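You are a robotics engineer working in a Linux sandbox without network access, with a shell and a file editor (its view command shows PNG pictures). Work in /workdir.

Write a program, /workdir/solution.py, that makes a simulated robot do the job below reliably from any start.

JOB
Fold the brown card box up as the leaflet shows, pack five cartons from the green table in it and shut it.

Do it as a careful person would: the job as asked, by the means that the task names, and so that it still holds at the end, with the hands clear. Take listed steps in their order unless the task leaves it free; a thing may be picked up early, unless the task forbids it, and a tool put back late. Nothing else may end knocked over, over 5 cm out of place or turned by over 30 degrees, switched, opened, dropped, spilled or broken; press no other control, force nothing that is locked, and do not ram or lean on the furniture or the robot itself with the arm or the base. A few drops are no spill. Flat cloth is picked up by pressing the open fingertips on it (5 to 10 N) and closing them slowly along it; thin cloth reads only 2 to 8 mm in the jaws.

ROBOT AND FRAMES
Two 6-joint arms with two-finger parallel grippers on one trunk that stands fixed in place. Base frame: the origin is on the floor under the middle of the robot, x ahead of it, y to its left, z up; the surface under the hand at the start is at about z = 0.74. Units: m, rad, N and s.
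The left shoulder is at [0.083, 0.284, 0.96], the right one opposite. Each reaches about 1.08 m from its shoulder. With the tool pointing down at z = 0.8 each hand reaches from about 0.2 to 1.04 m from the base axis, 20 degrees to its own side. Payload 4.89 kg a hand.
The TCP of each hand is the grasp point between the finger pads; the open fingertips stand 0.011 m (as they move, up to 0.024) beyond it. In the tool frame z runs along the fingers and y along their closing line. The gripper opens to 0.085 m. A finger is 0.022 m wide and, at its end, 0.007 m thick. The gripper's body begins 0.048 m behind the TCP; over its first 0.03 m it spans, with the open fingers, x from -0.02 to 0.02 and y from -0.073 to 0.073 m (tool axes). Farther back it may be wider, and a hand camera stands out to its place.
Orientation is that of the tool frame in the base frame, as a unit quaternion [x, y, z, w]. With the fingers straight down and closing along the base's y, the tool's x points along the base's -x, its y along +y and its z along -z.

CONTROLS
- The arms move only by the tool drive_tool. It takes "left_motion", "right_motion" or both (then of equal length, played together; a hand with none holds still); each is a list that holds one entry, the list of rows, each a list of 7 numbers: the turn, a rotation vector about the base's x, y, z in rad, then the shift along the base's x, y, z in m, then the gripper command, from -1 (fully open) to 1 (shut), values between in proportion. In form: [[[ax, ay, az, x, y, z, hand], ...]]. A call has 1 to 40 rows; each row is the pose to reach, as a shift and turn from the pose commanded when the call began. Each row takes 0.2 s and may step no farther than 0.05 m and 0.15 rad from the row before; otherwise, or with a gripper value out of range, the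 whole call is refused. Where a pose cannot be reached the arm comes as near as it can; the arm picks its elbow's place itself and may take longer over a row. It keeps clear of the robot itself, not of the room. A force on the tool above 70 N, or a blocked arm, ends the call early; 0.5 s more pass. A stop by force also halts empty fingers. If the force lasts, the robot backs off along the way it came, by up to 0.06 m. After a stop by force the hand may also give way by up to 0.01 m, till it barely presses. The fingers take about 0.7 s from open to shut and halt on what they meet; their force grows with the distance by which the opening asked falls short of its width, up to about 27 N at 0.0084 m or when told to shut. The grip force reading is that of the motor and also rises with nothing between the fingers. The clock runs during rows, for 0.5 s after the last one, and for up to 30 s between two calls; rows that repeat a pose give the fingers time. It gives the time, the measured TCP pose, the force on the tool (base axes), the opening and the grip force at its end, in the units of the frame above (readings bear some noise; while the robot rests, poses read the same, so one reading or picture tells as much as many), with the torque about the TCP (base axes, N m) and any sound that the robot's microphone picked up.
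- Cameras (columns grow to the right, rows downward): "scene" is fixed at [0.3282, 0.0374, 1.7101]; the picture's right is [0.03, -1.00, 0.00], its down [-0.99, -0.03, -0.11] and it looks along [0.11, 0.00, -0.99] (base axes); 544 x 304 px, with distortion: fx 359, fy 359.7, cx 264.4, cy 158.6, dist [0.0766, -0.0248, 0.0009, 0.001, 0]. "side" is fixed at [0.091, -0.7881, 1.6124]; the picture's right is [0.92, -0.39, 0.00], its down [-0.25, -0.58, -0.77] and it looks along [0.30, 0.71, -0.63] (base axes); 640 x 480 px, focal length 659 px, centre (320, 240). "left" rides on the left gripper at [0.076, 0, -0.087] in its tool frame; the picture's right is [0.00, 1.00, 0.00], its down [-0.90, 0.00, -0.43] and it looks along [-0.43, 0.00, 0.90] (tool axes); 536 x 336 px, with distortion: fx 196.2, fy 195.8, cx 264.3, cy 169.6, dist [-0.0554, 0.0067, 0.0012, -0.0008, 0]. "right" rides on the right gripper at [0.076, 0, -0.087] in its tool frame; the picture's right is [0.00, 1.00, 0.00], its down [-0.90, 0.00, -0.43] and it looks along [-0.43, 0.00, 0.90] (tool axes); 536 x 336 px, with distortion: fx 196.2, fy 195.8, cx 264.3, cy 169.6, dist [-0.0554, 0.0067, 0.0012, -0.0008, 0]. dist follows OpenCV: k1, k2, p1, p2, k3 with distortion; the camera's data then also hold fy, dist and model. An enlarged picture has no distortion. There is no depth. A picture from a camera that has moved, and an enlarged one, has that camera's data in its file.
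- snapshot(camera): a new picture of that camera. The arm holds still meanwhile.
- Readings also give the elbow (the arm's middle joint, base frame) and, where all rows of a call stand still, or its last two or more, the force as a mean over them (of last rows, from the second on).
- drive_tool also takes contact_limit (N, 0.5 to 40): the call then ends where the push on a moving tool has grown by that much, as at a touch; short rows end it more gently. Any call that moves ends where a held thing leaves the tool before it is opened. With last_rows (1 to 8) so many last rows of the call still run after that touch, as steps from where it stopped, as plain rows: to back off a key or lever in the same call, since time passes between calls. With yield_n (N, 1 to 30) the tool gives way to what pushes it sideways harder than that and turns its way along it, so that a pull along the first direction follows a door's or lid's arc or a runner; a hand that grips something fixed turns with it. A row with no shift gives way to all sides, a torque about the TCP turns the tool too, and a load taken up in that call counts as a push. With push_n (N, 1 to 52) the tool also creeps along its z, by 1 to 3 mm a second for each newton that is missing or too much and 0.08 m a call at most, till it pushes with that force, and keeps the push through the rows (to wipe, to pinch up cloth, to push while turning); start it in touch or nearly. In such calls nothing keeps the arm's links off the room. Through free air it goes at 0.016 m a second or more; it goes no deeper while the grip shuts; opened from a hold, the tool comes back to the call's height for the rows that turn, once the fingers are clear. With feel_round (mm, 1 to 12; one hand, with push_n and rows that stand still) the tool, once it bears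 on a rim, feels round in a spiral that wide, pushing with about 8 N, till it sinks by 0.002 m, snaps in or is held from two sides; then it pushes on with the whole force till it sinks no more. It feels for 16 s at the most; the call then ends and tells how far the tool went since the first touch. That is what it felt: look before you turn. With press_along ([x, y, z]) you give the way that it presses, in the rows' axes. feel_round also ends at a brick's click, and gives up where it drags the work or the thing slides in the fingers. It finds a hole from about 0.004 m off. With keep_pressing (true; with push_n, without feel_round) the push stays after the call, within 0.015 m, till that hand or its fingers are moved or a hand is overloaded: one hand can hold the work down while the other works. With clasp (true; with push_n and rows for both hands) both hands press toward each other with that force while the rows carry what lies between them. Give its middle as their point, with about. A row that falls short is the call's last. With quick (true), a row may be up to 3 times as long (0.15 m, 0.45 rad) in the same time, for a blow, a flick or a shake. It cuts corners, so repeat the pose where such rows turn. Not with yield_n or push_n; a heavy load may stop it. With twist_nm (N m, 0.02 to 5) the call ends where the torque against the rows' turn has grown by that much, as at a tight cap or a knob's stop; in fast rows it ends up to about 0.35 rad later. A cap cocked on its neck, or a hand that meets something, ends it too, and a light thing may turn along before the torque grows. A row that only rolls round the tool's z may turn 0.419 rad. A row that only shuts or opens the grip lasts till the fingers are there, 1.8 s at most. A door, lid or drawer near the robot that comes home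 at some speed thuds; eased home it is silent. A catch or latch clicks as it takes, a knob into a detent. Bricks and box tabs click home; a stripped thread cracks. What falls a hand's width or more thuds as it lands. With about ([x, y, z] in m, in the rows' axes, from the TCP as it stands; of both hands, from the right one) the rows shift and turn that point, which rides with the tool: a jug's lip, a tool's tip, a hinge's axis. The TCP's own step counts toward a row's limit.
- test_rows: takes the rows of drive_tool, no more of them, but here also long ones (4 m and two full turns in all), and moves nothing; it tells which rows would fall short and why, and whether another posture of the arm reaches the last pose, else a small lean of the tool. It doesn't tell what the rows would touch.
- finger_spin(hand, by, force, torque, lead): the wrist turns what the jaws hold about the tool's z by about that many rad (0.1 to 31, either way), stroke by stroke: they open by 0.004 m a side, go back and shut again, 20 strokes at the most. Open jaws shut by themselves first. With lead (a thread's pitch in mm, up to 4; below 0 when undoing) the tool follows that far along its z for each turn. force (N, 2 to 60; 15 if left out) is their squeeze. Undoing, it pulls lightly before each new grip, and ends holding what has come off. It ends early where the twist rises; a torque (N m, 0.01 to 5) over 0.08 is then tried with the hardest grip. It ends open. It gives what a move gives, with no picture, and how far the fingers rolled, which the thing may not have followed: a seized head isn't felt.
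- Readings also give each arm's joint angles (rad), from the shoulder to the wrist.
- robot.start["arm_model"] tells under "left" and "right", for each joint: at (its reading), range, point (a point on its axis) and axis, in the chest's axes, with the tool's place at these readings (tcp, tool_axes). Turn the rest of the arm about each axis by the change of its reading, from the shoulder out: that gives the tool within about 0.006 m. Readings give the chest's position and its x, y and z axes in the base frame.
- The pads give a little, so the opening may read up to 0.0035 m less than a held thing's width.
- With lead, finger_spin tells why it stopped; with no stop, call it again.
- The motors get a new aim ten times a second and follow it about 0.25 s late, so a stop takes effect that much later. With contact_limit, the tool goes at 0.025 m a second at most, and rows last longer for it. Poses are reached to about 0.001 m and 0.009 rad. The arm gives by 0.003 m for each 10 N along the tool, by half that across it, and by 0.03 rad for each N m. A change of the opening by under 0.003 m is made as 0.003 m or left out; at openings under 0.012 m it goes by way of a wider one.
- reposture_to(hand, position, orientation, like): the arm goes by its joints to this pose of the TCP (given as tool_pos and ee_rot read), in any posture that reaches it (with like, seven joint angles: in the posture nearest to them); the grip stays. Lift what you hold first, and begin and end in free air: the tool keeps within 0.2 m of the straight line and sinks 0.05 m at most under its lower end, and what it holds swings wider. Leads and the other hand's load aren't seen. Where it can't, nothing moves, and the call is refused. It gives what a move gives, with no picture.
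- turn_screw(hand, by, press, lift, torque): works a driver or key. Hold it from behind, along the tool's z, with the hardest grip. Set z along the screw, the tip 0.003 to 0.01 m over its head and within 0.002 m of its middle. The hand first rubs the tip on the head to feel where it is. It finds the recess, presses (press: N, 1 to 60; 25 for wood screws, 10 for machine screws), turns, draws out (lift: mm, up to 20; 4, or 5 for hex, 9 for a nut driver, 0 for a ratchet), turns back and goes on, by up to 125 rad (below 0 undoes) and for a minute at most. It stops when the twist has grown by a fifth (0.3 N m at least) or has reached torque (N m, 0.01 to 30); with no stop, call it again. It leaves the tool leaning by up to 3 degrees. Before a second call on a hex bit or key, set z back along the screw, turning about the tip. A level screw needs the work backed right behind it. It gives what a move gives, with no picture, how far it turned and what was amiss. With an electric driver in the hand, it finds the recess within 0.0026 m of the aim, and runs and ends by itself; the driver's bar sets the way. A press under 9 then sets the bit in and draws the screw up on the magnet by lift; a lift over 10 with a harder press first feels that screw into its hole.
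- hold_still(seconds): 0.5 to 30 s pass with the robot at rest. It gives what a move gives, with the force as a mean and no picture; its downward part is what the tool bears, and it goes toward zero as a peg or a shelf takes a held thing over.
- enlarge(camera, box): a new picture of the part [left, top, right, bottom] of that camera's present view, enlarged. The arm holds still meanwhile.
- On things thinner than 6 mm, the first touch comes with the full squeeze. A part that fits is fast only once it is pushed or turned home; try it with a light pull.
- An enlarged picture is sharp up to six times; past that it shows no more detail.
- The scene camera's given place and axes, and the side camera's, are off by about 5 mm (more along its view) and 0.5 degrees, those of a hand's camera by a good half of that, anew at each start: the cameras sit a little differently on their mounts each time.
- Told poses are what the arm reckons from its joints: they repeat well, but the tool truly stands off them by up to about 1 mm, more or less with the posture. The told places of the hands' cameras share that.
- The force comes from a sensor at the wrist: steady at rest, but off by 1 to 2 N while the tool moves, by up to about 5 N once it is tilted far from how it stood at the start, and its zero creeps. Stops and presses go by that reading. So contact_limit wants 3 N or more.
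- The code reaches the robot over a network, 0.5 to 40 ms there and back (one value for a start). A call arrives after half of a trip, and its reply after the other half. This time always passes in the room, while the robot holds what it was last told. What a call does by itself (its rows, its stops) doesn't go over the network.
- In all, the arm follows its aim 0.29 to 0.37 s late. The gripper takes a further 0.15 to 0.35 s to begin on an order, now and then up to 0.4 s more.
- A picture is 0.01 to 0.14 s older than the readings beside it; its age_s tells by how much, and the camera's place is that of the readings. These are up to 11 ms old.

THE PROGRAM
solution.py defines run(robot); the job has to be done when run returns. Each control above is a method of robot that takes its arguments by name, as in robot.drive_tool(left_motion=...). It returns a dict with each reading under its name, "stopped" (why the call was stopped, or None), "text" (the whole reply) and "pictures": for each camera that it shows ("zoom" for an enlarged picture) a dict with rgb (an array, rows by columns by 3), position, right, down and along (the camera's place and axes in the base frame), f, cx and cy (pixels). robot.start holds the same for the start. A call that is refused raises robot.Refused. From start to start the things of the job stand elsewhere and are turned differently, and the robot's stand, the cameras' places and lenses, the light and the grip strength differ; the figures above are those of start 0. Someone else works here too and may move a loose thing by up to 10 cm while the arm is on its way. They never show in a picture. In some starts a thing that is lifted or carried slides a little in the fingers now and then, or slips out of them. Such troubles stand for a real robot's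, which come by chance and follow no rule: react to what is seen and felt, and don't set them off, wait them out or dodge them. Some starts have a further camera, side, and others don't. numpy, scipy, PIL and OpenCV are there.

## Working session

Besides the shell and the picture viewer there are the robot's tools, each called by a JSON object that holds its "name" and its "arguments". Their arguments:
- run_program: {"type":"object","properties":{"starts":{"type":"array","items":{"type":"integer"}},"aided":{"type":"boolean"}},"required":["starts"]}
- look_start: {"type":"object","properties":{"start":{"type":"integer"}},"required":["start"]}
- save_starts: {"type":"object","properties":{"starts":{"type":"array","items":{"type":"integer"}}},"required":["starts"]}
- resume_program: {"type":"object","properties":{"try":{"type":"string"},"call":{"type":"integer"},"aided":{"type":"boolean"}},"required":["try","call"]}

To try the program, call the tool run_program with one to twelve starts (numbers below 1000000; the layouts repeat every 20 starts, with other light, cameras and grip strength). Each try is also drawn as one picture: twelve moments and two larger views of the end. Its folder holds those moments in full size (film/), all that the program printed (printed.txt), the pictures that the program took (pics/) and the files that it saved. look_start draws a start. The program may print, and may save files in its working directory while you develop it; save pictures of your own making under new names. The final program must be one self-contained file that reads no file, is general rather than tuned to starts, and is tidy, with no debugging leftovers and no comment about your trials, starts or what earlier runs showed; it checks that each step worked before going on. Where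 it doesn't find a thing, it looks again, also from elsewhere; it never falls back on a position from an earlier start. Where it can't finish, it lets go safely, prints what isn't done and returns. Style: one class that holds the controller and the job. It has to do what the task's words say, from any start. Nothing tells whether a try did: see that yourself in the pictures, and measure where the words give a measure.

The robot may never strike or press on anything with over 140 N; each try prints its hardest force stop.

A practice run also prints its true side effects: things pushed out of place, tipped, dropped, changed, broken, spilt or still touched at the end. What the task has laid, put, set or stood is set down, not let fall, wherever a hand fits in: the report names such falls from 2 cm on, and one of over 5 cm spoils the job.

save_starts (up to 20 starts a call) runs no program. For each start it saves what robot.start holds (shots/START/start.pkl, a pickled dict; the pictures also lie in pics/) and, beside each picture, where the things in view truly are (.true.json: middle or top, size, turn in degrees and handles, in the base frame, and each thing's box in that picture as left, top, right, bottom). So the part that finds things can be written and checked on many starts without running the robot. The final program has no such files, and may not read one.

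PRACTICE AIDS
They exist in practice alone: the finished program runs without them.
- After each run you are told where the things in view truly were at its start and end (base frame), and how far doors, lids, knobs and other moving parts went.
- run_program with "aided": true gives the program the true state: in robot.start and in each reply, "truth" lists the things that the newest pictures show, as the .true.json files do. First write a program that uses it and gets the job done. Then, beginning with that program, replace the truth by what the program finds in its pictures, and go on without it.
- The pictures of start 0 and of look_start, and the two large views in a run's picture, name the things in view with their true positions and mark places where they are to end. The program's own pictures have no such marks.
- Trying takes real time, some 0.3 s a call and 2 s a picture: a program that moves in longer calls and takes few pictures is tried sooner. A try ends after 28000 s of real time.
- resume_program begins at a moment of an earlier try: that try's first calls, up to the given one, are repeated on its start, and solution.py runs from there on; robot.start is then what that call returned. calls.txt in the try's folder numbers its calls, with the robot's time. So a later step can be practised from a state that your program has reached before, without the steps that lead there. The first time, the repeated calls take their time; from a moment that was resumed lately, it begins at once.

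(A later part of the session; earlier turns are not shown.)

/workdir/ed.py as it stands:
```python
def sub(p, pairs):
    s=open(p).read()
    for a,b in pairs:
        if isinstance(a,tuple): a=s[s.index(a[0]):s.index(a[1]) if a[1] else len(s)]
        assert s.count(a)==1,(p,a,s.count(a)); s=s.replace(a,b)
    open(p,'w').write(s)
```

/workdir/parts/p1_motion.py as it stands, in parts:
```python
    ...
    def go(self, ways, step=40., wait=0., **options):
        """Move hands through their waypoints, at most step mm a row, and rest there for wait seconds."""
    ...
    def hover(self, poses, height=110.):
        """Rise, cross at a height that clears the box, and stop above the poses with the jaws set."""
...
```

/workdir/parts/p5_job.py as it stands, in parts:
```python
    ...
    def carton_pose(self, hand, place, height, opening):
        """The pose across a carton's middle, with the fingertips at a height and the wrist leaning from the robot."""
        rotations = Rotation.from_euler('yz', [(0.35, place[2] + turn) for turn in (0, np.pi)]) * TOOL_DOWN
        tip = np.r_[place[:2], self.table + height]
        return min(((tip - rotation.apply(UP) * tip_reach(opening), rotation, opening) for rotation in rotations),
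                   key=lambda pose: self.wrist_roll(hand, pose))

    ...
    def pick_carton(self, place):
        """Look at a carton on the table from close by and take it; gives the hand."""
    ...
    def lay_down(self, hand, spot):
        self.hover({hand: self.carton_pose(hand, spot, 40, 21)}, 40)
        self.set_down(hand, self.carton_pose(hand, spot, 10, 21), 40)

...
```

```bash
cd /workdir && cat parts/p5_job.py; cat dev.py; cat mk2.sh
```

```text
    # ------------------------------------------------------------------ cartons

    def carton_pose(self, hand, place, height, opening):
        """The pose across a carton's middle, with the fingertips at a height and the wrist leaning from the robot."""
        rotations = Rotation.from_euler('yz', [(0.35, place[2] + turn) for turn in (0, np.pi)]) * TOOL_DOWN
        tip = np.r_[place[:2], self.table + height]
        return min(((tip - rotation.apply(UP) * tip_reach(opening), rotation, opening) for rotation in rotations),
                   key=lambda pose: self.wrist_roll(hand, pose))

    def close_on_carton(self, hand):
        self.go({hand: self.shifted(hand, 0 * UP, 21)}, wait=1)
        if not 21.8 < self.opening(hand) < 25.5:
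            raise Failed('the fingers missed the carton')
        self.carrier = hand

    def pick_carton(self, place):
        """Look at a carton on the table from close by and take it; gives the hand."""
        hand = 'left' if place[1] > 0 else 'right'
        self.hover({hand: self.carton_pose(hand, place, 70, 46), other(hand): self.lookout(other(hand))})
        self.go({hand: self.carton_pose(hand, place, 70, 46)})
        score, self.refuge = self.match_carton(self.view(hand), place, 18, 14, 1)
        if score < 0.5:
            raise Failed('the carton has moved')
        self.descend({hand: self.carton_pose(hand, self.refuge, 9, 46)})
        self.close_on_carton(hand)
        return hand

    def set_down(self, hand, pose, opening, slide=0.):
        """Lower the carton till it stands, slide it along the box, let go and rise."""
        self.go({hand: pose}, step=4, contact_limit=6)
        self.carrier = None
        if slide:
            self.go({hand: self.shifted(hand, slide * A + 0.7 * UP)}, step=4)
        self.go({hand: self.shifted(hand, 0 * UP, opening)}, wait=0.8)
        self.go({hand: self.shifted(hand, 60 * UP)}, step=15)

    def lay_down(self, hand, spot):
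        self.hover({hand: self.carton_pose(hand, spot, 40, 21)}, 40)
        self.set_down(hand, self.carton_pose(hand, spot, 10, 21), 40)

    def room_needed(self, places):
        """A grid on the table, and each cell's distance from the blank as it lies at any of these places."""
        grid = self.level_grid((560, 0), (440, 880), 4)
        solids = [self.placed(solid, place) for place in places for solid in self.box_plates({})]
        return grid, self.distance_from(solids, grid)

    def free_spot(self, place, grid, room):
        """The free spot on the table that is nearest to a carton's place and within easy reach."""
        x, y = grid[..., 0], grid[..., 1]
        depth = cv2.erode(np.float32(self.back_limit)[None], np.ones((1, 61), np.uint8))
        others = [self.placed(CARTON_SOLID, known) for known in self.cartons if known is not place]
        free = ((room > 100) & (self.distance_from(others, grid) > 60) & (x > self.front_edge + 80) & (x < depth - 110)
                & (y > self.ends[0] + 80) & (y < self.ends[1] - 80) & (y * place[1] > 0)
                & (abs(np.hypot(x - 60, abs(y) - 420) - 540) < 220))
        if not free.any():
            raise Failed('there is no room to lay a carton aside')
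        return np.r_[min(grid[free][:, :2], key=lambda cell: np.linalg.norm(cell - place[:2])), 0]

    def clear_away(self, places):
        """Lay aside the cartons that are in the way of the box at any of these places."""
        grid, room = self.room_needed(places)
        for i, place in sorted(enumerate(self.cartons), key=lambda item: -abs(item[1][1])):
            if room[self.cover([self.placed(CARTON_SOLID, place)], grid) > 0].min(initial=999) <= 50:
                spot = self.free_spot(place, grid, room)
                self.lay_down(self.pick_carton(place), spot)
                self.cartons[i] = spot

    def without_packed(self, view):
        """A picture with the cartons that lie in the row painted out."""
        for _, a in self.packed:
            solid = self.placed(CARTON_SOLID * [1.15, 1.2, 1] + CARD * UP, self.across_box(a))
            cv2.fillConvexPoly(view['rgb'], cv2.convexHull(np.int32(self.project(view, solid))), (1.8, 1.1, 1.0))
        return view

    def fish_out(self):
        """Take out a carton that has fallen into the box or onto its rim, if there is one, and lay it on the table."""
        hand = self.hand_on(-V)
        score, place = self.match_carton(self.without_packed(self.overhead()), self.place, 110, 90, 2)
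        if score < 0.35:
            return
        self.refuge = self.free_spot(self.across_box(0, -200), *self.room_needed([self.place]))
        self.hover({hand: self.carton_pose(hand, place, 100, 34)})
        place = self.match_carton(self.without_packed(self.view(hand)), place, 25, 14, 1)[1]
        self.go({hand: [self.carton_pose(hand, place, height, 34) for height in (100, 13)]}, step=8, contact_limit=5)
        self.go({hand: self.shifted(hand, 1.5 * UP)})
        self.close_on_carton(hand)
        self.lay_down(hand, self.refuge)
        self.cartons.append(self.refuge)

    def across_box(self, a, v=4.):
        """The place of a carton that lies across the box."""
        return np.r_[self.placed(np.array([a, v, 0]), self.place)[:2], self.place[2] + np.pi / 2]

    def carton_shift(self, hand, a):
        """How far toward the lid a carton lies from its place in the row, as the end away from the camera shows."""
        view = self.view(hand)
        away = np.sign(view['axes'][:, 1] @ self.way(-V))
        along, across = np.meshgrid(np.arange(-40, 56, 0.5), np.arange(-7, 8), indexing='ij')
        top = np.stack([a + across, 4 + away * along, np.full(along.shape, CARD + CARTON[2])], -1)
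        rgb = self.sample(view, self.project(view, self.placed(top, self.place))).mean(1)
        red = along[np.log(rgb[:, 0] * rgb[:, 2] / rgb[:, 1] ** 2) > 0.64, 0]
        if len(red) < 40:
            raise Failed('the carton is not in its place in the box')
        return away * (red[-1] - 40.5) if red[-1] > 25 else 0.

    def pack_carton(self, place, slot):
        """Carry a carton low round the lid, set it in clear of its neighbour and slide it to its place in the row."""
        def over(a, v, height):
            return self.carton_pose(hand, self.across_box(a, v), height, 21)

        hand = self.pick_carton(place)
        a, v, _ = self.in_box_frame(place)
        end = np.copysign(160, a)
        route = [over(end, min(v, 240), 40), over(end, 4, 66)] if v > 60 else [over(slot[0], -130, 66)] if v < -170 else []
        route.insert(0, self.shifted(hand, (30 if route else 56) * UP))
        self.go({hand: route + [over(slot[0], 4, 66)]}, step=25, wait=0.4)
        self.track([self.view(hand)])
        self.descend({hand: over(slot[0], 4, 24)})
        if self.opening(hand) < 21.8:
            raise Failed('the carton has slipped out')
        self.set_down(hand, over(slot[0], 4, 12.8), 26, slot[1] - slot[0])
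        shift = self.carton_shift(hand, slot[1])
        self.packed.append(slot)
        if abs(shift) > 3:
            self.descend({hand: self.carton_pose(hand, self.across_box(slot[1], 4 + shift), 13, 27)})
            self.go({hand: self.shifted(hand, 0 * UP, 21)}, wait=1)
            self.set_down(hand, over(slot[1], 4, 13.5), 26)

    def pack(self):
        if len(self.packed) + len(self.cartons) < len(SLOTS):
            self.fish_out()
        for slot in SLOTS:
            if slot not in self.packed:
                if not self.cartons:
                    raise Failed('no more cartons are to be seen')
                self.pack_carton(self.cartons.pop(), slot)

    # ------------------------------------------------------------------ the place to work at

    def choose_work_place(self):
        """The box is folded with its lid toward one arm and its front toward the other, midway on the table."""
        back = self.back_limit[abs(self.table_y) < 280].min()
        side = 1 if self.way(V)[1] > 0 else -1
        self.work_place = np.array([min(max(500, self.front_edge + 180), back - 215), -40 * side, (1 - side) * np.pi / 2])

    def drag_path(self):
        """The box's places on its way to the work place, clear of what stands behind it."""
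        start = np.array([*self.placed(42 * V, self.place)[:2], self.place[2]])
        end = np.array([*self.placed(42 * V, self.work_place)[:2], start[2] + wrap(self.work_place[2] - start[2])])
        corners, path = np.vstack(self.box_plates({})), []
        for t in np.linspace(0, 1, 17):
            middle = start + (end - start) * t
            place = np.r_[self.placed(-42 * V, middle)[:2], middle[2]]
            x, y = self.placed(corners, place).T[:2]
            place[0] -= min(max(0, (x + 25 - np.interp(y, self.table_y, self.back_limit)).max()), 400 * t)
            path.append(place)
        return path

    def drag_box(self):
        """Take the box by a side wall and slide it to the work place."""
        def roll(grip):
            hand, k, rotation = grip
            return max(self.wrist_roll(hand, self.carried(self.at(96.5 * k * A, rotation), self.place, place)) for place in path)

        path = self.drag_path()
        hand, k, rotation = min([(self.hand_on(k * A), k, self.tool(j * V)) for k in (1, -1) for j in (1, -1)], key=roll)
        self.hover({other(hand): self.lookout(other(hand))})
        point = self.on_side_wall(k, self.fold.get('floor', 0))
        self.approach({hand: self.at(point, rotation, 24)})
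        self.go({hand: self.at(point, rotation)}, wait=1)
        path, grip = self.drag_path(), self.goal[hand]
        self.go({hand: [self.carried(grip, self.place, place) for place in path]}, step=20)
        self.place = path[-1]
        self.go({hand: self.shifted(hand, 0 * UP, 20)}, wait=0.8)
        self.go({hand: self.shifted(hand, 60 * UP)}, step=20)

    def arrange(self):
        """Find everything anew, make room, and bring the box to the work place once it can be taken by a wall."""
        views = self.find_box()
        self.find_cartons(views)
        if self.work_place is None:
            self.choose_work_place()
        if 'flap' not in self.fold:
            self.clear_away(self.drag_path())
        offset = self.place - self.work_place
        if not self.outside(SIDES, 80, 100) and (np.linalg.norm(offset[:2]) > 25 or abs(wrap(offset[2])) > 0.15):
            self.drag_box()

    # ------------------------------------------------------------------ the job

    def let_go(self):
        """Put back a carton that is still in a hand, and lift both hands clear."""
        hand, self.carrier = self.carrier, None
        if hand and self.opening(hand) > 21.8:
            self.lay_down(hand, self.refuge)
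        self.retreat()

    def take_stock(self):
        """Find the box and the cartons anew, and how far the panels stand that have been worked on."""
        self.arrange()
        loose = [name for name in SWING if name in self.springy - {'lid'}]
        if loose and 'lid' not in self.fold:
            self.measure(self.overhead(), loose)

    def attempt(self, step, tries=6):
        """Do a step, which checks itself; after a failure find everything anew and do it again."""
        for count in range(tries):
            try:
                if count:
                    self.let_go()
                    if self.work_place is not None:
                        self.take_stock()
                return step()
            except Failed as failure:
                reason = failure
        raise reason

    def outside(self, names, low, high):
        return [name for name in names if not low <= self.fold.get(name, 0) <= high]

    def sides(self):
        for name in self.outside(SIDES, 80, 100):
            self.fold_side(name)
        self.measure(self.overhead(), SIDES)
        if self.outside(SIDES, 80, 100):
            raise Failed('a side wall does not stay up')

    def ears(self):
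        self.fold_ears(self.outside(EARS, 60, 110))
        self.measure(self.overhead(), EARS)
        if self.outside(EARS, 60, 110):
            raise Failed('an ear does not stay in')

    def front(self):
        self.fold_front()
        self.measure(self.overhead(), ['front'])
        if 'click' not in self.heard or self.fold['front'] < 80:
            raise Failed('the tabs have not clicked into their slots')
        self.fold.update(dict.fromkeys([*SIDES, *EARS, 'front'], 89.5))
        self.springy.clear()

    def back(self):
        if self.outside(['back'], 38, 60):
            self.fold_back()
            self.measure(self.overhead(), ['back'])
        if self.outside(['back'], 38, 60):
            raise Failed('the back wall does not stay raised')

    def lid_panels(self):
        """The wings and the flap need the table under the lid, so the box is laid on its back for them."""
        def unfolded():
            return self.outside(WINGS, 88, 115) + self.outside(['flap'], 52, 85)

        if unfolded():
            if self.fold['back']:
                self.tip_box()
            for name in unfolded():
                self.fold_lid_panel(name)
            self.measure(self.overhead(), [*WINGS, 'flap'])
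            if unfolded():
                raise Failed('a wing or the flap does not stay folded')
        if self.fold['floor']:
            self.tip_box()

    def shut(self):
        if self.fold['back'] < 80:
            self.shut_lid()
        else:
            self.press_lid()
        if self.lid_is_open():
            self.fold.update(back=52, lid=54)
            raise Failed('the lid has sprung open')
        self.fold.update(back=88, lid=92, flap=86)
        self.overhead()
        self.measure(self.from_behind(), ['lid'])
        if self.fold['lid'] < 86:
            raise Failed('the lid stands ajar')

    def run(self):
        steps = [('find the box and calibrate the cameras', self.calibrate), ('make room', self.arrange),
                 ('fold the side walls up', self.sides), ('bring the box between the arms', self.arrange),
                 ('fold the ears in', self.ears), ('lock the front wall', self.front),
                 ('raise the back wall', self.back), ('fold the wings and the flap', self.lid_panels),
                 ('pack five cartons', self.pack), ('shut the lid', self.shut)]
        try:
            while steps:
                self.attempt(steps[0][1])
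                steps.pop(0)
            print('The box is folded, packed and shut.')
        except Failed as failure:
            print(f'Stopped: {failure}. Not done:', '; '.join(name for name, _ in steps))
        with contextlib.suppress(Failed):
            self.let_go()
            self.hover({hand: self.lookout(hand) for hand in HANDS})


def run(robot):
    BoxPacker(robot).run()


# ======================= development only =======================
import pickle, sys, os, time
_f = open('log.txt', 'w')
def log(*a): _f.write(' '.join(map(str, a))+'\n'); _f.flush()
def fm(v, n=1): return '['+' '.join(f'{x:.{n}f}' for x in v)+']'
def short(k): return {'lid': 'lid', 'lid flap': 'flap'}.get(k, ''.join(w[0] for w in k.split()))
class Spy:
    def __init__(s, robot): s.r = robot; s.n = 0; s.truth = None; s.start = robot.start; s.Refused = robot.Refused
    def __getattr__(s, k):
        def f(**kw):
            s.n += 1; r = getattr(s.r, k)(**kw)
            if r.get('pictures') and r.get('truth') is not None: s.truth = r['truth']
            return r
        return f
class Dev(BoxPacker):
    verbose = True; film = ()
    def __init__(s, robot):
        super().__init__(Spy(robot)); s.nv = 0; s.side = (robot.start.get('pictures') or {}).get('side')
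    def box_truth(s):
        F = {t['name'][15:]: t for t in s.robot.truth or [] if t['name'].startswith('brown')}
        if '' not in F: return None, F
        b = F['']; yaw = np.radians(b['yaw']); c = np.array(b['centre'][:2])*1e3
        P = {'': (0, 0), 'inside': (0, 1.7), 'left side': (-96.5, 0), 'right side': (96.5, 0), 'front wall': (0, -54.6), 'back wall': (0, 54.5)}
        if s.fold.get('floor', 0) > 5: P = {'back wall': (0, 54.5)}
        if s.fold.get('floor', 0) > 5 or 'back' not in s.fold and 'back' not in s.springy:
            P.update({'lid': (0, 99.6), 'lid flap': (0, 198.5), 'left lid wing': (-92.2, 149.3), 'right lid wing': (92.2, 149.3)})
        pts = [(P[k], np.array(t.get('pivot', t.get('centre', t.get('top')))[:2])*1e3) for k, t in F.items() if k in P]
        m = np.array([complex(*a) for a, _ in pts]); o = np.array([complex(*b) for _, b in pts])
        if not pts: return None, F
        yaw = np.angle(((m-m.mean()).conj()*(o-o.mean())).sum()+1e4*np.exp(1j*yaw)); c = (o-m*np.exp(1j*yaw)).mean()
        return np.array([c.real, c.imag, yaw]), F
    def err(s, place=None):
        T, F = s.box_truth(); place = s.place if place is None else place
        if T is None: return 'no truth'
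        e = yawed(-T[2]).apply([*(place-T)[:2], 0])
        return f'err {fm(e[:2])} {np.degrees(wrap(place[2]-T[2])):.2f} tilt {F[""].get("tilt")} '+' '.join(f"{short(k)}={t['now']:.0f}" for k, t in sorted(F.items()) if 'now' in t and abs(t['now']) > 1.5)
    def state(s): return {k: v for k, v in s.__dict__.items() if k in ('mount', 'cast', 'table', 'front_edge', 'ends', 'table_y', 'back_limit', 'work_place', 'place', 'fold', 'springy', 'cartons', 'packed', 'sides_up', 'goal')}
    def view(s, camera, picture=None):
        picture = picture or s.robot.snapshot(camera=camera)['pictures'][camera]
        s.nv += 1; pickle.dump(dict(camera=camera, picture=picture, truth=s.robot.truth, true_place=s.box_truth()[0], state=s.state(), call=s.robot.n, by=[sys._getframe(i).f_code.co_name for i in range(1, 6)]), open(f'v{s.nv:03d}.pkl', 'wb'))
        return super().view(camera, picture)
    def fit_box(s, views, place, calibrate=(), reaches=(12, 6, 3)):
        t = time.process_time(); p = super().fit_box(views, place, calibrate, reaches); share = s.agreement(views, p)
        log(f'   fit v{s.nv}', [v['camera'][0] for v in views], f'share {share:.2f} moved {np.linalg.norm((p-place)[:2]):.1f}', s.err(p), f'({time.process_time()-t:.1f}s)')
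        if calibrate: log('   mounts', *[fm(m[:3])+fm(np.degrees(m[3:]), 2) for m in s.mount.values()], 'table', round(s.table, 2))
        return p
    def measure(s, view, ranges):
        super().measure(view, ranges); log('   measure', {k: float(s.fold[k]) for k in ranges}, s.err())
    def match_carton(s, view, place, reach, turn, cell, *a):
        score, p = super().match_carton(view, place, reach, turn, cell, *a)
        T = [t for t in s.robot.truth or [] if t['name'] == 'carton']
        if cell == 1 or reach > 50:
            o = ''
            if T:
                t = min(T, key=lambda t: np.linalg.norm(np.array(t['centre'][:2])*1e3-p[:2]))
                o = 'err '+fm(yawed(-p[2]).apply([*(p[:2]-np.array(t['centre'][:2])*1e3), 0])[:2])+f" {np.degrees(wrap(p[2]-np.radians(t['yaw']), np.pi)):.0f} z {t['centre'][2]} tilt {t.get('tilt')}"
            log(f'   carton v{s.nv} score {score:.2f} at', fm(p[:2], 0), 'moved', fm((p-place)[:2]), o)
        return score, p
    def true_cartons(s):
        T = s.box_truth()[0]; T = s.place if T is None else T
        return ' '.join(fm([*yawed(-T[2]).apply([*(np.array(t['centre'][:2])*1e3-T[:2]), 0])[:2], t['centre'][2]*1e3-740, wrap(t['yaw']-np.degrees(T[2]), 180), t.get('tilt') or 0], 0) for t in s.robot.truth or [] if t['name'] == 'carton')
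    def carton_shift(s, hand, a):
        x = super().carton_shift(hand, a); log(f'   shift v{s.nv} {x:.1f}', s.true_cartons()); return x
    def survey(s):
        ahead = next(s.standpoints); s.hover({hand: s.lookout(hand, ahead) for hand in HANDS}); views = []
        for camera in s.mount:
            views.append(s.view(camera))
            if camera == 'scene': log('   true cartons', s.true_cartons(), 'box', fm(s.box_truth()[0] if s.box_truth()[0] is not None else [0]))
        return views
    def find_cartons(s, views):
        super().find_cartons(views); log('   cartons', *[fm(c[:2], 0) for c in s.cartons], 'edge', s.front_edge, 'work', s.work_place)
    def drive(s, rows, **kw):
        super().drive(rows, **kw); r = s.reply
        names = [sys._getframe(i).f_code.co_name for i in range(2, 5)]
        plain = names[0] in ('hover', 'descend', 'release', 'retreat', 'set_down', 'pick_carton', 'drag_box')
        o = f"#{s.robot.n} t={r['time_s']:.0f} {names[0]}:{sys._getframe(2).f_lineno}"+('<'+names[1] if plain else ''); show = not plain and s.verbose
        for h in HANDS:
            p, R = s.measured(h); F = s.force(h)
            if h in rows:
                tip = yawed(-s.place[2]).apply(p+R.apply(UP)*tip_reach(s.opening(h))-[*s.place[:2], s.table]); e = yawed(-s.place[2]).apply(p-s.goal[h][0])
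                o += f" |{h[0]} {fm(tip, 0)}"+(f" e{fm(e)}" if abs(e).max() > 1.3 else '')+f" F{fm(F, 0)} w{s.opening(h):.1f}"
                show |= plain and (np.linalg.norm(F) > 4 or abs(e).max() > 2)
            elif np.linalg.norm(F) > 3: o += f" |{h[0]} F{fm(F, 0)}"
        if r['stopped']: o += ' STOP '+str(r['stopped'])[:330]; show = True
        extra = [l for l in r['text'].split('\n') if l and not l.startswith(('time_s', 'left_', 'right_', 'left joints', 'right joints', 'chest', 'stopped', 'stops so'))]
        if extra: o += ' TXT '+' / '.join(extra)[:330]; show = True
        if show: log(o)
        if names[0] in s.film: s.peek()
    def peek(s, pt=(0, 0, 40), half=160):
        if s.side is None:
            try: s.side = s.robot.snapshot(camera='side')['pictures']['side']
            except s.robot.Refused: s.side = dict(s.robot.snapshot(camera='scene')['pictures']['scene'], scene=1)
        p = s.side; q = s.placed(np.array(pt, float), s.place)/1e3-p['position']; d = q@p['along']
        x = p['cx']+p['f']*(q@p['right'])/d; y = p['cy']+p['f']*(q@p['down'])/d
        h, w = p['rgb'].shape[:2]; a = p['f']*half/1e3/d; b = a*h/w
        s.robot.enlarge(camera='scene' if 'scene' in p else 'side', box=[int(max(0, x-a)), int(max(0, y-b)), int(min(w, x+a)), int(min(h, y+b))]); log('      peek', s.err())
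    def attempt(s, step, tries=4):
        log(f'== {step.__name__} at call {s.robot.n}'); pickle.dump(s.state(), open(f'state_{step.__name__}_{s.robot.n}.pkl', 'wb'))
        return super().attempt(step, tries)
_init = Failed.__init__
def _log_failure(self, *a): _init(self, *a); log('!! FAILED', *a)
Failed.__init__ = _log_failure
def run(robot): Dev(robot).run()
#!/bin/bash
cat parts/p*.py "$@" > solution.py && python3 -m py_compile solution.py
```

```bash
cd /workdir && cat parts/p2_vision.py parts/p3_look.py
```

```text
    # ------------------------------------------------------------------ pictures

    def view(self, camera, picture=None):
        """A picture with its camera's data, its colours scaled so that the table reads (1, 1, 1)."""
        picture = picture or self.robot.snapshot(camera=camera)['pictures'][camera]
        rgb = picture['rgb'].astype(np.float32) + 1
        soft = cv2.GaussianBlur(rgb, (0, 0), 1)
        green = (soft[..., 0] < 0.94 * soft[..., 1]) & (soft[..., 2] < 0.88 * soft[..., 1])
        if green.mean() > 0.03:
            self.cast[camera] = np.median(soft[green] / soft[green][:, 1:2], axis=0) * np.median(soft[green][:, 1])
        return dict(picture, camera=camera, rgb=rgb / self.cast[camera], position=np.array(picture['position']) * 1e3,
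                    axes=np.array([picture['right'], picture['down'], picture['along']]).T)

    @staticmethod
    def colours(rgb):
        """Masks of table green, card brown and carton red among scaled colours."""
        red, blue = np.log(rgb[..., 0] / rgb[..., 1]), np.log(rgb[..., 2] / rgb[..., 1])
        return ((rgb[..., 0] > 0.25) & (abs(red) < 0.17) & (abs(blue) < 0.16),
                (rgb[..., 0] > 0.6) & (abs(red - 0.49) < 0.17) & (abs(blue + 0.09) < 0.12),
                (rgb[..., 0] > 0.7) & (red > 0.68) & (blue > -0.14))

    def eye(self, view):
        """The camera's place and axes, with the correction found for its mount."""
        mount = self.mount[view['camera']]
        return (view['position'] + view['axes'] @ mount[:3],
                view['axes'] @ Rotation.from_rotvec(mount[3:]).as_matrix())

    def project(self, view, points):
        position, axes = self.eye(view)
        q = (points - position) @ axes
        x, y = np.moveaxis(q[..., :2] / np.maximum(q[..., 2:], 5), -1, 0)
        k1, k2, p1, p2, k3 = view.get('dist', np.zeros(5))
        r = np.minimum(x * x + y * y, 3.5)
        gain = 1 + r * (k1 + r * (k2 + r * k3))
        x, y = x * gain + 2 * p1 * x * y + p2 * (r + 2 * x * x), y * gain + p1 * (r + 2 * y * y) + 2 * p2 * x * y
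        return np.stack([view['cx'] + view['f'] * x, view['cy'] + view.get('fy', view['f']) * y], -1)

    @staticmethod
    def sample(view, pixels):
        """The colours at an array of pixel places; black outside the picture."""
        return cv2.remap(view['rgb'], pixels.astype(np.float32), None, cv2.INTER_LINEAR, borderValue=(0.01,) * 3)

    def level_grid(self, middle, half, cell, height=0.):
        x, y = (np.arange(-h, h + cell / 2, cell) + m for m, h in zip(middle, half))
        return np.stack(np.meshgrid(x, y, [self.table + height], indexing='ij'), -1)[:, :, 0]

    def plan_view(self, view, middle, half, cell, height=0.):
        """The picture laid onto a level grid: the grid's points and their colours."""
        grid = self.level_grid(middle, half, cell, height)
        return grid, self.sample(view, self.project(view, grid))

    @staticmethod
    def cover(solids, grid):
        """The cells of a level grid that lie under convex solids."""
        mask = np.zeros(grid.shape[:2], np.uint8)
        for solid in solids:
            corners = (solid - grid[0, 0])[:, 1::-1] / (grid[1, 0, 0] - grid[0, 0, 0])
            cv2.fillConvexPoly(mask, cv2.convexHull(np.round(corners * 16).astype(np.int32)), 1, shift=4)
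        return mask

    def distance_from(self, solids, grid):
        return cv2.distanceTransform(1 - self.cover(solids, grid), cv2.DIST_L2, 5) * (grid[1, 0, 0] - grid[0, 0, 0])

    def on_level(self, view, points, z):
        """Where a camera's rays through these points meet a level plane."""
        position = self.eye(view)[0]
        return position + (points - position) * (z - position[2]) / np.minimum(points[:, 2:] - position[2], -5)

    def shadow(self, view, solids, grid):
        """The cells of a level grid that convex solids hide from a camera."""
        return self.cover([self.on_level(view, solid, grid[0, 0, 2]) for solid in solids], grid)

    # ------------------------------------------------------------------ models and their fit

    def placed(self, points, place):
        """Points of a thing that lies at place (x, y, yaw) on the table, in the base frame."""
        c, s = np.cos(place[2]), np.sin(place[2])
        return points @ np.array([[c, s, 0], [-s, c, 0], [0, 0, 1]]) + [place[0], place[1], self.table]

    @staticmethod
    def box_plates(fold):
        """The corners of each plate of the box, in the box frame, at these fold angles."""
        maps = {None: (np.eye(3), np.zeros(3))}
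        for name, (parent, out, distance, _) in PANELS.items():
            angle, crease = fold.get(name, 0), out * distance + UP * MID
            turn = (np.eye(3) + (cosd(angle) - 1) * (np.outer(out, out) + np.outer(UP, UP))
                    + sind(angle) * (np.outer(UP, out) - np.outer(out, UP)))
            matrix, shift = maps[parent]
            maps[name] = matrix @ turn, matrix @ (crease - turn @ crease) + shift
        return [corners @ maps[name][0].T + maps[name][1] for name, corners in PLATES]

    def outline(self, view, place):
        """Points on the outline of the box's settled panels as a camera sees it, and its normals in the picture."""
        position, axes = self.eye(view)
        hulls, points, ahead, outside = [], [], [], []
        for solid, (name, _) in zip(self.box_plates(self.fold), PLATES):
            q = (self.placed(solid, place) - position) @ axes
            if q[:, 2].min() < 10:
                continue
            flat = q[:, :2] / q[:, 2:]
            order = cv2.convexHull(flat.astype(np.float32), returnPoints=False)[:, 0]
            sides = np.roll(flat[order], -1, 0) - flat[order]
            normals = sides[:, ::-1] * [1, -1] / np.maximum(np.linalg.norm(sides, axis=1), 1e-9)[:, None]
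            hulls.append((normals, (normals * flat[order]).sum(1)))
            for first, second, normal in zip(order, np.roll(order, -1), normals):
                length = np.linalg.norm(solid[second] - solid[first])
                for t in np.arange(3, length - 2.5, 4) / length if name not in self.springy else ():
                    seen = q[first] + (q[second] - q[first]) * t
                    points.append(solid[first] + (solid[second] - solid[first]) * t)
                    ahead.append(points[-1] + (solid[second] - solid[first]) / length)
                    outside.append(seen[:2] / seen[2] + np.outer([2.5, 6], normal) / seen[2])
        if not points:
            return np.zeros((0, 3)), np.zeros((0, 2))
        covered = np.any([(np.array(outside) @ normals.T < offsets).all(2).any(1) for normals, offsets in hulls], 0)
        points, ahead = np.array(points)[~covered], np.array(ahead)[~covered]
        along = self.project(view, self.placed(ahead, place)) - self.project(view, self.placed(points, place))
        return points, along[:, ::-1] * [1, -1] / np.maximum(np.linalg.norm(along, axis=1), 1e-9)[:, None]

    def card_edges(self, view, pixels, normals, reach):
        """Along each normal, the last change of colour between the card and the table, and whether there is one."""
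        steps = np.arange(-reach - 6, reach + 3.1, 0.5)
        rgb = self.sample(view, pixels[:, None] + steps[:, None] * normals[:, None])
        green, brown, _ = self.colours(rgb)
        change = np.linalg.norm(rgb[:, 3:] + rgb[:, 2:-1] - rgb[:, 1:-2] - rgb[:, :-3], axis=2) / 2
        i = np.arange(10, len(steps) - 8)
        before, peak, after = (change[:, i + k] for k in (-1, 0, 1))
        edge = ((peak > np.maximum(before, after)) & (peak > 0.15) & ~green[:, i - 1] & green[:, i + 5]
                & green[:, i + 8] & np.any([brown[:, i - k] for k in (2, 4, 7, 10)], axis=0))
        last = np.arange(len(edge)), (edge * i).argmax(1)
        offsets = steps[i] + 0.75 + 0.25 * (after - before) / np.maximum(2 * peak - before - after, 1e-3)
        return pixels + normals * offsets[last][:, None], edge[last]

    def agreement(self, views, place):
        """The share of the box's outline that pictures bear out, along that axis of the box where it is least."""
        right, wrong = np.zeros(2), np.zeros(2)
        for view in views:
            points, normals = self.outline(view, place)
            if len(points):
                pixels, *moved = (self.project(view, self.placed(points + way, place)) for way in (0, A, V))
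                weights = np.square(((moved - pixels) * normals).sum(2))
                weights /= weights.sum(0) + 1e-6
                green, brown, _ = self.colours(self.sample(view, pixels[:, None] + [[-4], [4]] * normals[:, None]))
                right += weights @ (brown[:, 0] & green[:, 1])
                behind = self.on_level(view, self.placed(points, place), self.table)
                wrong += weights @ (green[:, 0] | brown[:, 1] & (behind[:, 0] > self.front_edge + 15))
        return min(right / (right + wrong + 2))

    def fit_box(self, views, place, calibrate=(), reaches=(12, 6, 3)):
        """Fit the box's place, and the mounts of the cameras to calibrate, to its outline in the pictures."""
        def misses(x):
            self.mount.update(zip(calibrate, x[3:].reshape(-1, 6)))
            return np.concatenate([((self.project(view, self.placed(points, x)) - edges) * normals).sum(1)
                                   for view, points, edges, normals in marks] + [0.5 * x[3:] / scales[3:]])

        scales = np.array([1, 1, 0.005] + [3, 3, 3, 0.005, 0.005, 0.005] * len(calibrate))
        x = np.concatenate([place, *[self.mount[camera] for camera in calibrate]])
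        for reach in reaches:
            marks = []
            for view in views:
                points, normals = self.outline(view, x)
                if len(points):
                    edges, found = self.card_edges(view, self.project(view, self.placed(points, x)), normals, reach)
                    marks.append((view, points[found], edges[found], normals[found]))
            if sum(len(mark[1]) for mark in marks) < 25:
                break
            x = least_squares(misses, x, x_scale=scales, loss='soft_l1', f_scale=0.5, max_nfev=25).x
        return x[:3]

    def match(self, view, grid, votes, solids, place, yaws, half):
        """The score and place at which a thing best covers the votes for it, with votes against it all round."""
        cell = grid[1, 0, 0] - grid[0, 0, 0]
        patch = self.level_grid(place[:2], (half, half), cell, grid[0, 0, 2] - self.table)
        best = []
        for yaw in yaws:
            inside = self.shadow(view, [self.placed(solid, (*place[:2], yaw)) for solid in solids], patch)
            ring = cv2.dilate(inside, np.ones((9, 9), np.uint8)) - inside
            score = cv2.matchTemplate(votes, np.float32(inside / inside.sum() - ring / ring.sum()), cv2.TM_CCORR) / 2
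            row, column = np.array(np.unravel_index(score.argmax(), score.shape)) + len(patch) // 2
            best.append((score.max(), *grid[row, column, :2], yaw))
        return max(best)[0], np.array(max(best)[1:])

    def search_box(self, view):
        """The score and place at which the box best matches the brown in a picture."""
        grid, rgb = self.plan_view(view, (520, 0), (560, 640), 4)
        green, brown, _ = self.colours(rgb)
        place = self.place
        for _ in range(2):
            score, place = self.match(view, grid, np.float32(brown) - green, self.box_plates(self.fold), place,
                                      np.radians(np.arange(0, 360, 4)), 280)
        return score, place

    def match_carton(self, view, place, reach, turn, cell):
        """The score and place of the carton that lies within reach and turn of a place."""
        grid, rgb = self.plan_view(view, place[:2], (64 + reach, 64 + reach), cell, 12)
        green, brown, red = self.colours(rgb)
        votes = np.float32(np.select([red, green, brown, rgb[..., 0] > 1.3], [1, -1, -0.4, 0.8]))
        yaws = place[2] + np.radians(np.arange(-turn, turn + 1, 2 * cell))
        return self.match(view, grid, votes, [CARTON_SOLID], place, yaws, 64)

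    def cartons_in(self, view):
        """The scores and places of the cartons that a picture shows."""
        grid, rgb = self.plan_view(view, (540, 0), (400, 680), 2, 12)
        red = cv2.blur(np.float32(self.colours(rgb)[2]), (9, 9))
        found = []
        while red.max() > 0.3:
            peak = grid[np.unravel_index(red.argmax(), red.shape)]
            red[np.linalg.norm(grid - peak, axis=2) < 20] = 0
            score, place = self.match_carton(view, (*peak[:2], 0), 32, 90, 2)
            if score > 0.45:
                found.append((score, place))
                cover = self.shadow(view, [self.placed(CARTON_SOLID, place)], grid)
                red[cv2.dilate(cover, np.ones((7, 7), np.uint8)) > 0] = 0
        return found

    def map_table(self, views):
        """Find the table's front edge and ends, and how far the room behind the box reaches."""
        greens = []
        for view in views:
            grid, rgb = self.plan_view(view, (560, 0), (440, 880), 4)
            green = self.colours(cv2.GaussianBlur(rgb, (0, 0), 0.8))[0]
            greens.append(cv2.morphologyEx(np.uint8(green), cv2.MORPH_OPEN, np.ones((3, 3), np.uint8)))
        green = np.any(greens, axis=0)
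        x, y = grid[:, 0, 0], grid[0, :, 1]
        self.front_edge = x[green.sum(1) > 25][0]
        self.ends = y[green.sum(0) > 15][[0, -1]]
        box = self.shadow(views[0], [self.placed(solid, self.place) for solid in self.box_plates(self.fold)], grid)
        blocked = ~green & (cv2.dilate(box, np.ones((9, 9), np.uint8)) == 0) & (x > self.front_edge + 150)[:, None]
        blocked = cv2.morphologyEx(np.uint8(blocked), cv2.MORPH_OPEN, np.ones((25, 25), np.uint8))
        self.back_limit = np.where(blocked, x[:, None], x[-1]).min(0)
        self.table_y = y

    # ------------------------------------------------------------------ looking

    def survey(self):
        """Pictures of the whole table, with both hands out of the way and each time at another place."""
        ahead = next(self.standpoints)
        self.hover({hand: self.lookout(hand, ahead) for hand in HANDS})
        return [self.view(camera) for camera in self.mount]

    def note_tipped(self):
        """Note that the box has rolled from its floor onto its back, or the other way."""
        self.fold.update(floor=self.fold['back'], back=self.fold.get('floor', 0))
        self.springy = set(self.outside(['flap', *WINGS], -10, 10) if self.fold['floor'] else LID)

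    def find_box(self):
        """Search the whole table for the box; while it is empty, it may lie on its floor or on its back."""
        for _ in range(3):
            views = self.survey()
            if 'floor' in self.fold and not self.packed:
                score = self.search_box(views[0])[0]
                self.note_tipped()
                if self.search_box(views[0])[0] < score:
                    self.note_tipped()
            for view in views:
                place = self.fit_box([view], self.search_box(view)[1], reaches=(8, 5, 3))
                if self.agreement([view], place) > 0.6:
                    self.place = place
                    return views
        raise Failed('the box is not to be seen')

    def find_cartons(self, views):
        """Note the cartons that lie outside the box, as the best of the pictures shows each."""
        def spine(place):
            return self.placed(np.outer([-36, -18, 0, 18, 36], A), place)[:, :2]

        self.cartons = []
        for _, place in sorted((found for view in views for found in self.cartons_in(view)), key=lambda f: -f[0]):
            inside = 'inner' in self.fold and (abs(spine(self.in_box_frame(place))) < (100, 58)).all(1).any()
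            if not inside and all(cdist(spine(place), spine(known)).min() > 17 for known in self.cartons):
                self.cartons.append(place)

    def track(self, views):
        """Correct the box's place from close pictures; fails if the box is not about where it was."""
        place = self.fit_box(views, self.place)
        if self.agreement(views, place) < 0.55 or np.linalg.norm((place - self.place)[:2]) > 25 or abs(place[2] - self.place[2]) > 0.06:
            raise Failed('the box has moved')
        self.place = place

    def approach(self, poses, height=110.):
        """Bring the hands over their poses at the box, look again, and come down."""
        self.hover(poses, height)
        before = self.place
        self.track([self.view(hand) for hand in poses])
        self.descend({hand: self.carried(pose, before, self.place) for hand, pose in poses.items()})

    def feel_table(self):
        """Find the table's height by a touch on the blank."""
        hand = 'left' if self.place[1] > 0 else 'right'
        self.approach({hand: self.at(18 * UP, TOOL_DOWN)})
        self.go({hand: self.shifted(hand, -36 * UP)}, step=1.5, contact_limit=5)
        if not self.reply['stopped']:
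            raise Failed('the table was not felt')
        self.go({hand: self.shifted(hand, -2 * UP)}, step=1, wait=0.4)
        self.table += self.tip_height(hand) - CARD

    def calibrate(self):
        """Find how the cameras sit on their mounts, from views of the flat blank from all round."""
        self.mount = {camera: np.zeros(6) for camera in self.mount}
        views = self.find_box()
        self.map_table(views)
        views = views[:1]
        middle = self.placed(42 * V, self.place)
        middle[0] = min(middle[0], self.back_limit[abs(self.table_y - middle[1]) < 200].min() - 200)
        for hand in HANDS:
            for roll, height in ((0, 90), (1.7, 150), (-1.7, 150)):
                pose = self.upright((*middle[:2], self.arm_heading(hand, middle) + roll), height, 85)
                self.hover({hand: pose, other(hand): self.lookout(other(hand))}, 90)
                views.append(self.view(hand))
            self.hover({hand: self.lookout(hand)})
        self.place = self.fit_box(views, self.place, tuple(self.mount), (14, 9, 5, 3))
        for view in views:
            if self.agreement([view], self.place) < 0.7:
                raise Failed('the views of the blank disagree')
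        place = self.place
        self.feel_table()
        self.fit_box(views, place, tuple(self.mount), (5, 3))

    def overhead(self):
        """A picture from straight over the box, after which the box's place is up to date."""
        hand = self.hand_on(-V)
        rotation = min((self.tool(side, side, -15) for side in (A, -A)),
                       key=lambda rotation: self.wrist_roll(hand, self.at(60 * V, rotation)))
        position = self.placed(60 * V + 280 * UP, self.place) - rotation.apply([76, 0, -87])
        self.hover({other(hand): self.lookout(other(hand))})
        self.hover({hand: (position, rotation, 0.)})
        view = self.view(hand)
        self.track([view])
        return view

    def lid_is_open(self):
        """Whether the cartons show in the box from above."""
        view = self.survey()[0]
        inside = self.placed(np.mgrid[-70:71:2, -40:41:2, 25:26].T[0], self.place)
        return self.colours(self.sample(view, self.project(view, inside)))[2].mean() > 0.06

    def from_behind(self):
        """A slanting picture over the lid, which shows how high its front edge stands."""
        hand = self.hand_on(V)
        self.hover({other(hand): self.lookout(other(hand))})
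        self.hover({hand: self.at((0, 85, 120), self.tool(V, V, 30), 85)}, 120)
        return self.view(hand)

    def measure(self, view, names):
        """Find the angles of these panels at which the box best covers the brown in a picture."""
        grid, rgb = self.plan_view(view, self.placed(42 * V, self.place)[:2], (300, 300), 1.5)
        green, brown, _ = self.colours(rgb)
        votes = np.float32(brown) - green
        expected = dict(self.fold)

        def score(name, angle):
            solids = [self.placed(solid, self.place) for solid in self.box_plates({**self.fold, name: angle})]
            return votes[self.shadow(view, solids, grid) > 0].sum() - 0.3 * abs(angle - expected.get(name, 0))

        for name in 2 * list(names):
            low, high = SWING[name]
            rough = max(range(low, high + 1, 6), key=lambda angle: score(name, angle))
            self.fold[name] = max(range(rough - 4, rough + 5), key=lambda angle: score(name, angle))
```

```bash
cd /workdir && ls runs | tail -5 && ls runs/049* && ./lgs 049 200 | head -70; cat x5.py
```

```text
045_start66
046_start66
047_start66
048_start66
049_start66
calls.txt
film
film.png
log.txt
pics
printed.txt
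solution.py
state_pack_290.pkl
v001.pkl
v002.pkl
v003.pkl
v004.pkl
v005.pkl
v006.pkl
v007.pkl
v008.pkl
v009.pkl
v010.pkl
v011.pkl
v012.pkl
v013.pkl
v014.pkl
v015.pkl
v016.pkl
v017.pkl
v018.pkl
v019.pkl
v020.pkl
v021.pkl
v022.pkl
v023.pkl
v024.pkl
v025.pkl
v026.pkl
v027.pkl
v028.pkl
v029.pkl
v030.pkl
v031.pkl
v032.pkl
v033.pkl
v034.pkl
v035.pkl
v036.pkl
v037.pkl
v038.pkl
v039.pkl
v040.pkl
v041.pkl
v042.pkl
v043.pkl
v044.pkl
v045.pkl
v046.pkl
v047.pkl
v048.pkl
v049.pkl
v050.pkl
v051.pkl
v052.pkl
== pack at call 290
   carton v1 score 0.80 at [551 313] moved [1.0 -1.0] err [-1.3 -0.6] 1 z 0.751 tilt 0
   fit v2 ['l'] share 0.92 moved 1.6 err [-0.8 -0.3] -0.06 tilt 0 bw=44 llw=97
   shift v3 1.5 [-6 343 11 0 0] [-110 334 11 0 0] [-63 5 14 -90 0] [-72 -347 11 -18 0] [145 -288 11 21 0]
   carton v4 score 0.79 at [556 -292] moved [2.0 2.0] err [-1.0 0.0] 0 z 0.751 tilt 0
      peek err [-0.9 -0.3] -0.06 tilt 0 bw=44
   dropped [-6 343 11 0 0] [-25 -32 43 89 59] [-63 5 14 -90 0] [-72 -347 11 -18 0] [145 -288 11 21 0]
!! FAILED injected drop (-24, -38)
#315 t=828 set_down:1043<lay_down |r [-109 334 75] e[-0.9 0.1 64.6] F[-0 1 0] w22.9 STOP stopped in row 24 (right hand): the force on the tool changed by as much as was asked; the commanded pose now l
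   true cartons [15 169 11 8 0] [-75 71 29 4 126] [-66 11 14 -88 0] [49 -522 11 -9 0] [255 -432 11 30 0] box [491.3 -134.7 3.0]
   fit v7 ['s'] share 0.97 moved 2.4 err [1.8 -0.7] 0.25 tilt 0 bw=36 lbe=86 llw=88 flap=60 rlw=96
   cartons [524 388] [304 330] [452 -300] edge 208.0 work [453.          40.           3.14159265]
   fit v8 ['l'] share 0.96 moved 1.9 err [-0.0 -0.2] 0.05 tilt 0 flap=60 rlw=96
   fit v9 ['l'] share 0.92 moved 1.0 err [0.1 -0.3] -0.41 tilt 0 bw=36 lbe=86 llw=88 flap=60 rlw=96
   measure {'back': 33.0, ('wing', 1): 94.0, ('wing', -1): 87.0, 'flap': 64.0} err [0.1 -0.3] -0.41 tilt 0 bw=36 lbe=86 llw=88 flap=60 rlw=96
   fit v10 ['l'] share 0.91 moved 0.1 err [0.1 -0.3] -0.42 tilt 0 bw=36 lbe=86 llw=88 flap=60 rlw=96
   carton v10 score 0.39 at [531 -35] moved [78.0 -76.0] err [-2.5 6.9] -10 z 0.769 tilt 126
   carton v11 score 0.42 at [535 -33] moved [4.0 2.0] err [-5.4 5.5] -0 z 0.769 tilt 126
#341 t=879 fish_out:1097 |l [-81 75 46] e[-0.2 0.0 32.9] F[-0 -0 -0] w34.1 STOP stopped in row 14 (left hand): the force on the tool changed by as much as was asked; the commanded pose now lies on the
!! FAILED the fingers missed the carton
   true cartons [-16 333 11 3 0] [-76 70 28 5 124] [-66 11 14 -88 0] [-41 -358 11 -14 0] [171 -286 11 25 0] box [456.8 34.1 3.1]
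   fit v14 ['s'] share 0.94 moved 1.4 err [0.9 -0.5] 0.25 tilt 0 llw=88 flap=60 rlw=96
   cartons [522 388] [450 -298] [308 334] [530 -44] edge 208.0 work [453.          40.           3.14159265]
   fit v15 ['l'] share 0.92 moved 1.1 err [0.2 0.3] 0.31 tilt 0 bw=34 lbe=86 llw=88 flap=60 rlw=96
   measure {'back': 33.0, ('wing', 1): 96.0, ('wing', -1): 89.0, 'flap': 63.0} err [0.2 0.3] 0.31 tilt 0 bw=34 lbe=86 llw=88 flap=60 rlw=96
   carton v16 score 0.45 at [526 -46] moved [-4.0 -2.0] err [-2.0 -5.0] -1 z 0.768 tilt 124
!! FAILED the carton has moved
   true cartons [-16 333 11 3 0] [-76 70 28 5 124] [-66 11 14 -88 0] [-41 -358 11 -14 0] [171 -286 11 25 0] box [456.8 34.1 3.1]
   fit v19 ['s'] share 0.96 moved 2.3 err [-0.7 -0.3] -0.16 tilt 0 llw=88 flap=60 rlw=96
   cartons [306 330] [522 388] [450 -298] edge 208.0 work [453.          40.           3.14159265]
   fit v20 ['l'] share 0.92 moved 0.9 err [0.1 0.3] 0.31 tilt 0 bw=34 lbe=86 llw=88 flap=60 rlw=96
   measure {'back': 33.0, ('wing', 1): 96.0, ('wing', -1): 88.0, 'flap': 63.0} err [0.1 0.3] 0.31 tilt 0 bw=34 lbe=86 llw=88 flap=60 rlw=96
   fit v21 ['l'] share 0.91 moved 0.1 err [0.1 0.2] 0.32 tilt 0 bw=34 lbe=86 llw=88 flap=60 rlw=96
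   carton v21 score 0.38 at [529 -46] moved [72.0 -80.0] err [-1.6 4.8] -11 z 0.768 tilt 124
   carton v22 score 0.43 at [534 -45] moved [5.0 1.0] err [-5.7 4.1] -1 z 0.768 tilt 124
#372 t=933 fish_out:1097 |l [-82 74 48] e[-0.4 -0.4 35.1] F[-1 -1 2] w34.1 STOP stopped in row 14 (left hand): the force on the tool changed by as much as was asked; the commanded pose now lies on the
!! FAILED the fingers missed the carton
   true cartons [-17 332 11 3 0] [-75 70 28 4 124] [-66 10 14 -89 0] [-40 -360 11 -14 0] [173 -287 11 25 0] box [457.1 33.1 3.1]
   fit v25 ['s'] share 0.94 moved 1.6 err [1.3 -0.4] 0.15 tilt 0 llw=88 flap=60 rlw=96
   cartons [524 388] [304 330] [450 -298] edge 208.0 work [453.          40.           3.14159265]
   fit v26 ['l'] share 0.91 moved 1.6 err [-0.3 0.6] -0.07 tilt 0 bw=34 lbe=86 llw=88 flap=60 rlw=96
   measure {'back': 33.0, ('wing', 1): 96.0, ('wing', -1): 90.0, 'flap': 63.0} err [-0.3 0.6] -0.07 tilt 0 bw=34 lbe=86 llw=88 flap=60 rlw=96
   fit v27 ['l'] share 0.92 moved 0.2 err [-0.2 0.4] -0.06 tilt 0 bw=34 lbe=86 llw=88 flap=60 rlw=96
   carton v27 score 0.38 at [527 -49] moved [70.0 -82.0] err [-1.8 7.1] -14 z 0.768 tilt 124
   carton v28 score 0.42 at [533 -47] moved [6.0 2.0] err [-6.0 5.3] 0 z 0.768 tilt 124
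#390 t=964 fish_out:1097 |l [-81 74 48] e[0.3 -0.2 34.9] F[-1 -1 1] w34.1 STOP stopped in row 14 (left hand): the force on the tool changed by as much as was asked; the commanded pose now lies on the 
!! FAILED the fingers missed the carton
   true cartons [-17 331 11 3 0] [-75 70 27 4 123] [-66 11 14 -89 0] [-40 -360 11 -14 0] [173 -287 11 25 0] box [457.1 32.4 3.1]
   fit v31 ['s'] share 0.93 moved 0.9 err [1.4 -0.3] 0.06 tilt 0 llw=88 flap=60 rlw=96
   cartons [520 388] [452 -298] [304 332] edge 208.0 work [453.          40.           3.14159265]
   fit v32 ['l'] share 0.92 moved 1.6 err [0.1 0.1] -0.01 tilt 0 bw=34 lbe=86 llw=88 flap=60 rlw=96
   measure {'back': 32.0, ('wing', 1): 95.0, ('wing', -1): 88.0, 'flap': 63.0} err [0.1 0.1] -0.01 tilt 0 bw=34 lbe=86 llw=88 flap=60 rlw=96
   fit v33 ['l'] share 0.91 moved 0.2 err [0.0 0.3] 0.02 tilt 0 bw=34 lbe=86 llw=88 flap=60 rlw=96
   carton v33 score 0.38 at [527 -50] moved [70.0 -82.0] err [-1.4 6.9] -10 z 0.767 tilt 123
   carton v34 score 0.42 at [533 -48] moved [6.0 2.0] err [-6.2 5.0] -0 z 0.767 tilt 123
#408 t=995 fish_out:1097 |l [-82 74 48] e[-0.3 -0.1 34.9] F[1 -1 1] w34.1 STOP stopped in row 13 (left hand): the force on the tool changed by as much as was asked; the commanded pose now lies on the 
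!! FAILED the fingers missed the carton
   true cartons [-17 330 11 3 0] [-75 71 27 4 123] [-66 11 14 -89 0] [-40 -361 11 -14 0] [173 -288 11 25 0] box [457.1 31.7 3.1]
   fit v37 ['s'] share 0.95 moved 1.5 err [2.5 -0.8] -0.13 tilt 0 llw=88 flap=60 rlw=96
   cartons [306 330] [522 388] [450 -300] edge 208.0 work [453.          40.           3.14159265]
   fit v38 ['l'] share 0.92 moved 3.2 err [-0.4 0.2] -0.27 tilt 0 bw=33 lbe=86 llw=88 flap=60 rlw=96
   measure {'back': 32.0, ('wing', 1): 96.0, ('wing', -1): 89.0, 'flap': 62.0} err [-0.4 0.2] -0.27 tilt 0 bw=33 lbe=86 llw=88 flap=60 rlw=96
   fit v39 ['l'] share 0.92 moved 0.3 err [-0.2 0.4] -0.30 tilt 0 bw=33 lbe=86 llw=88 flap=60 rlw=96
   carton v39 score 0.38 at [527 -51] moved [70.0 -82.0] err [-1.5 6.5] -10 z 0.767 tilt 123
   carton v40 score 0.43 at [532 -49] moved [5.0 2.0] err [-5.5 4.5] -2 z 0.767 tilt 123
#426 t=1026 fish_out:1097 |l [-81 74 48] e[0.2 0.0 35.1] F[-0 -1 0] w34.1 STOP stopped in row 13 (left hand): the force on the tool changed by as much as was asked; the commanded pose now lies on the 
!! FAILED the fingers missed the carton
   true cartons [-17 330 11 3 0] [-74 70 27 3 123] [-65 11 14 -89 0] [-38 -361 11 -14 0] [174 -288 11 25 0] box [457.7 31.4 3.1]
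   fit v43 ['s'] share 0.91 moved 0.6 err [2.3 -0.7] -0.20 tilt 0 llw=88 flap=60 rlw=96
   cartons [524 388] [304 330] [452 -298] edge 208.0 work [453.          40.           3.14159265]
def go(s):
    s.verbose = False
    # injected drops: (a, v) in the box frame at which the jaws open during the carry
    drops = [None, (-24, -38), (-24, 4), None, (100, 4), None, (30, -75), None]
    orig = s.pack_carton
    def pack_carton(place, slot):
        d = drops.pop(0) if drops else None
        if d is None: return orig(place, slot)
        hand = s.pick_carton(place)
        s.hover({hand: s.carton_pose(hand, s.across_box(*d), 66, 21)})
        s.go({hand: s.carton_pose(hand, s.across_box(*d), 66, 21)})
        s.go({hand: s.shifted(hand, 0*UP, 30)}, wait=1); s.go({hand: s.shifted(hand, 0*UP, 21)}, wait=1)
        s.peek(); log('   dropped', s.true_cartons())
        raise Failed(f'injected drop {d}')
    s.pack_carton = pack_carton
    s.attempt(s.pack, 9)
    s.verbose = True
    s.attempt(s.shut, 2)
```

```bash
cd /workdir && cat > /tmp/e.py <<'EOF'
import ed
ed.sub('parts/p5_job.py', [
("""    def lay_down(self, hand, spot):
        self.hover({hand: self.carton_pose(hand, spot, 40, 21)}, 40)
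""", """    def lay_down(self, hand, spot, height=240.):
        \"\"\"Put a carton on the table; unless a height is given, it crosses so high that it may hang by one end.\"\"\"
        self.hover({hand: self.carton_pose(hand, spot, 40, 21)}, height)
        self.go({hand: self.carton_pose(hand, spot, 90 if height > 90 else 40, 21)})
"""),
("self.lay_down(self.pick_carton(place), spot)", "self.lay_down(self.pick_carton(place), spot, 40)"),
])
EOF
PYTHONPATH=. python3 /tmp/e.py && ./mk2.sh dev.py
```

```text
(no output)
```

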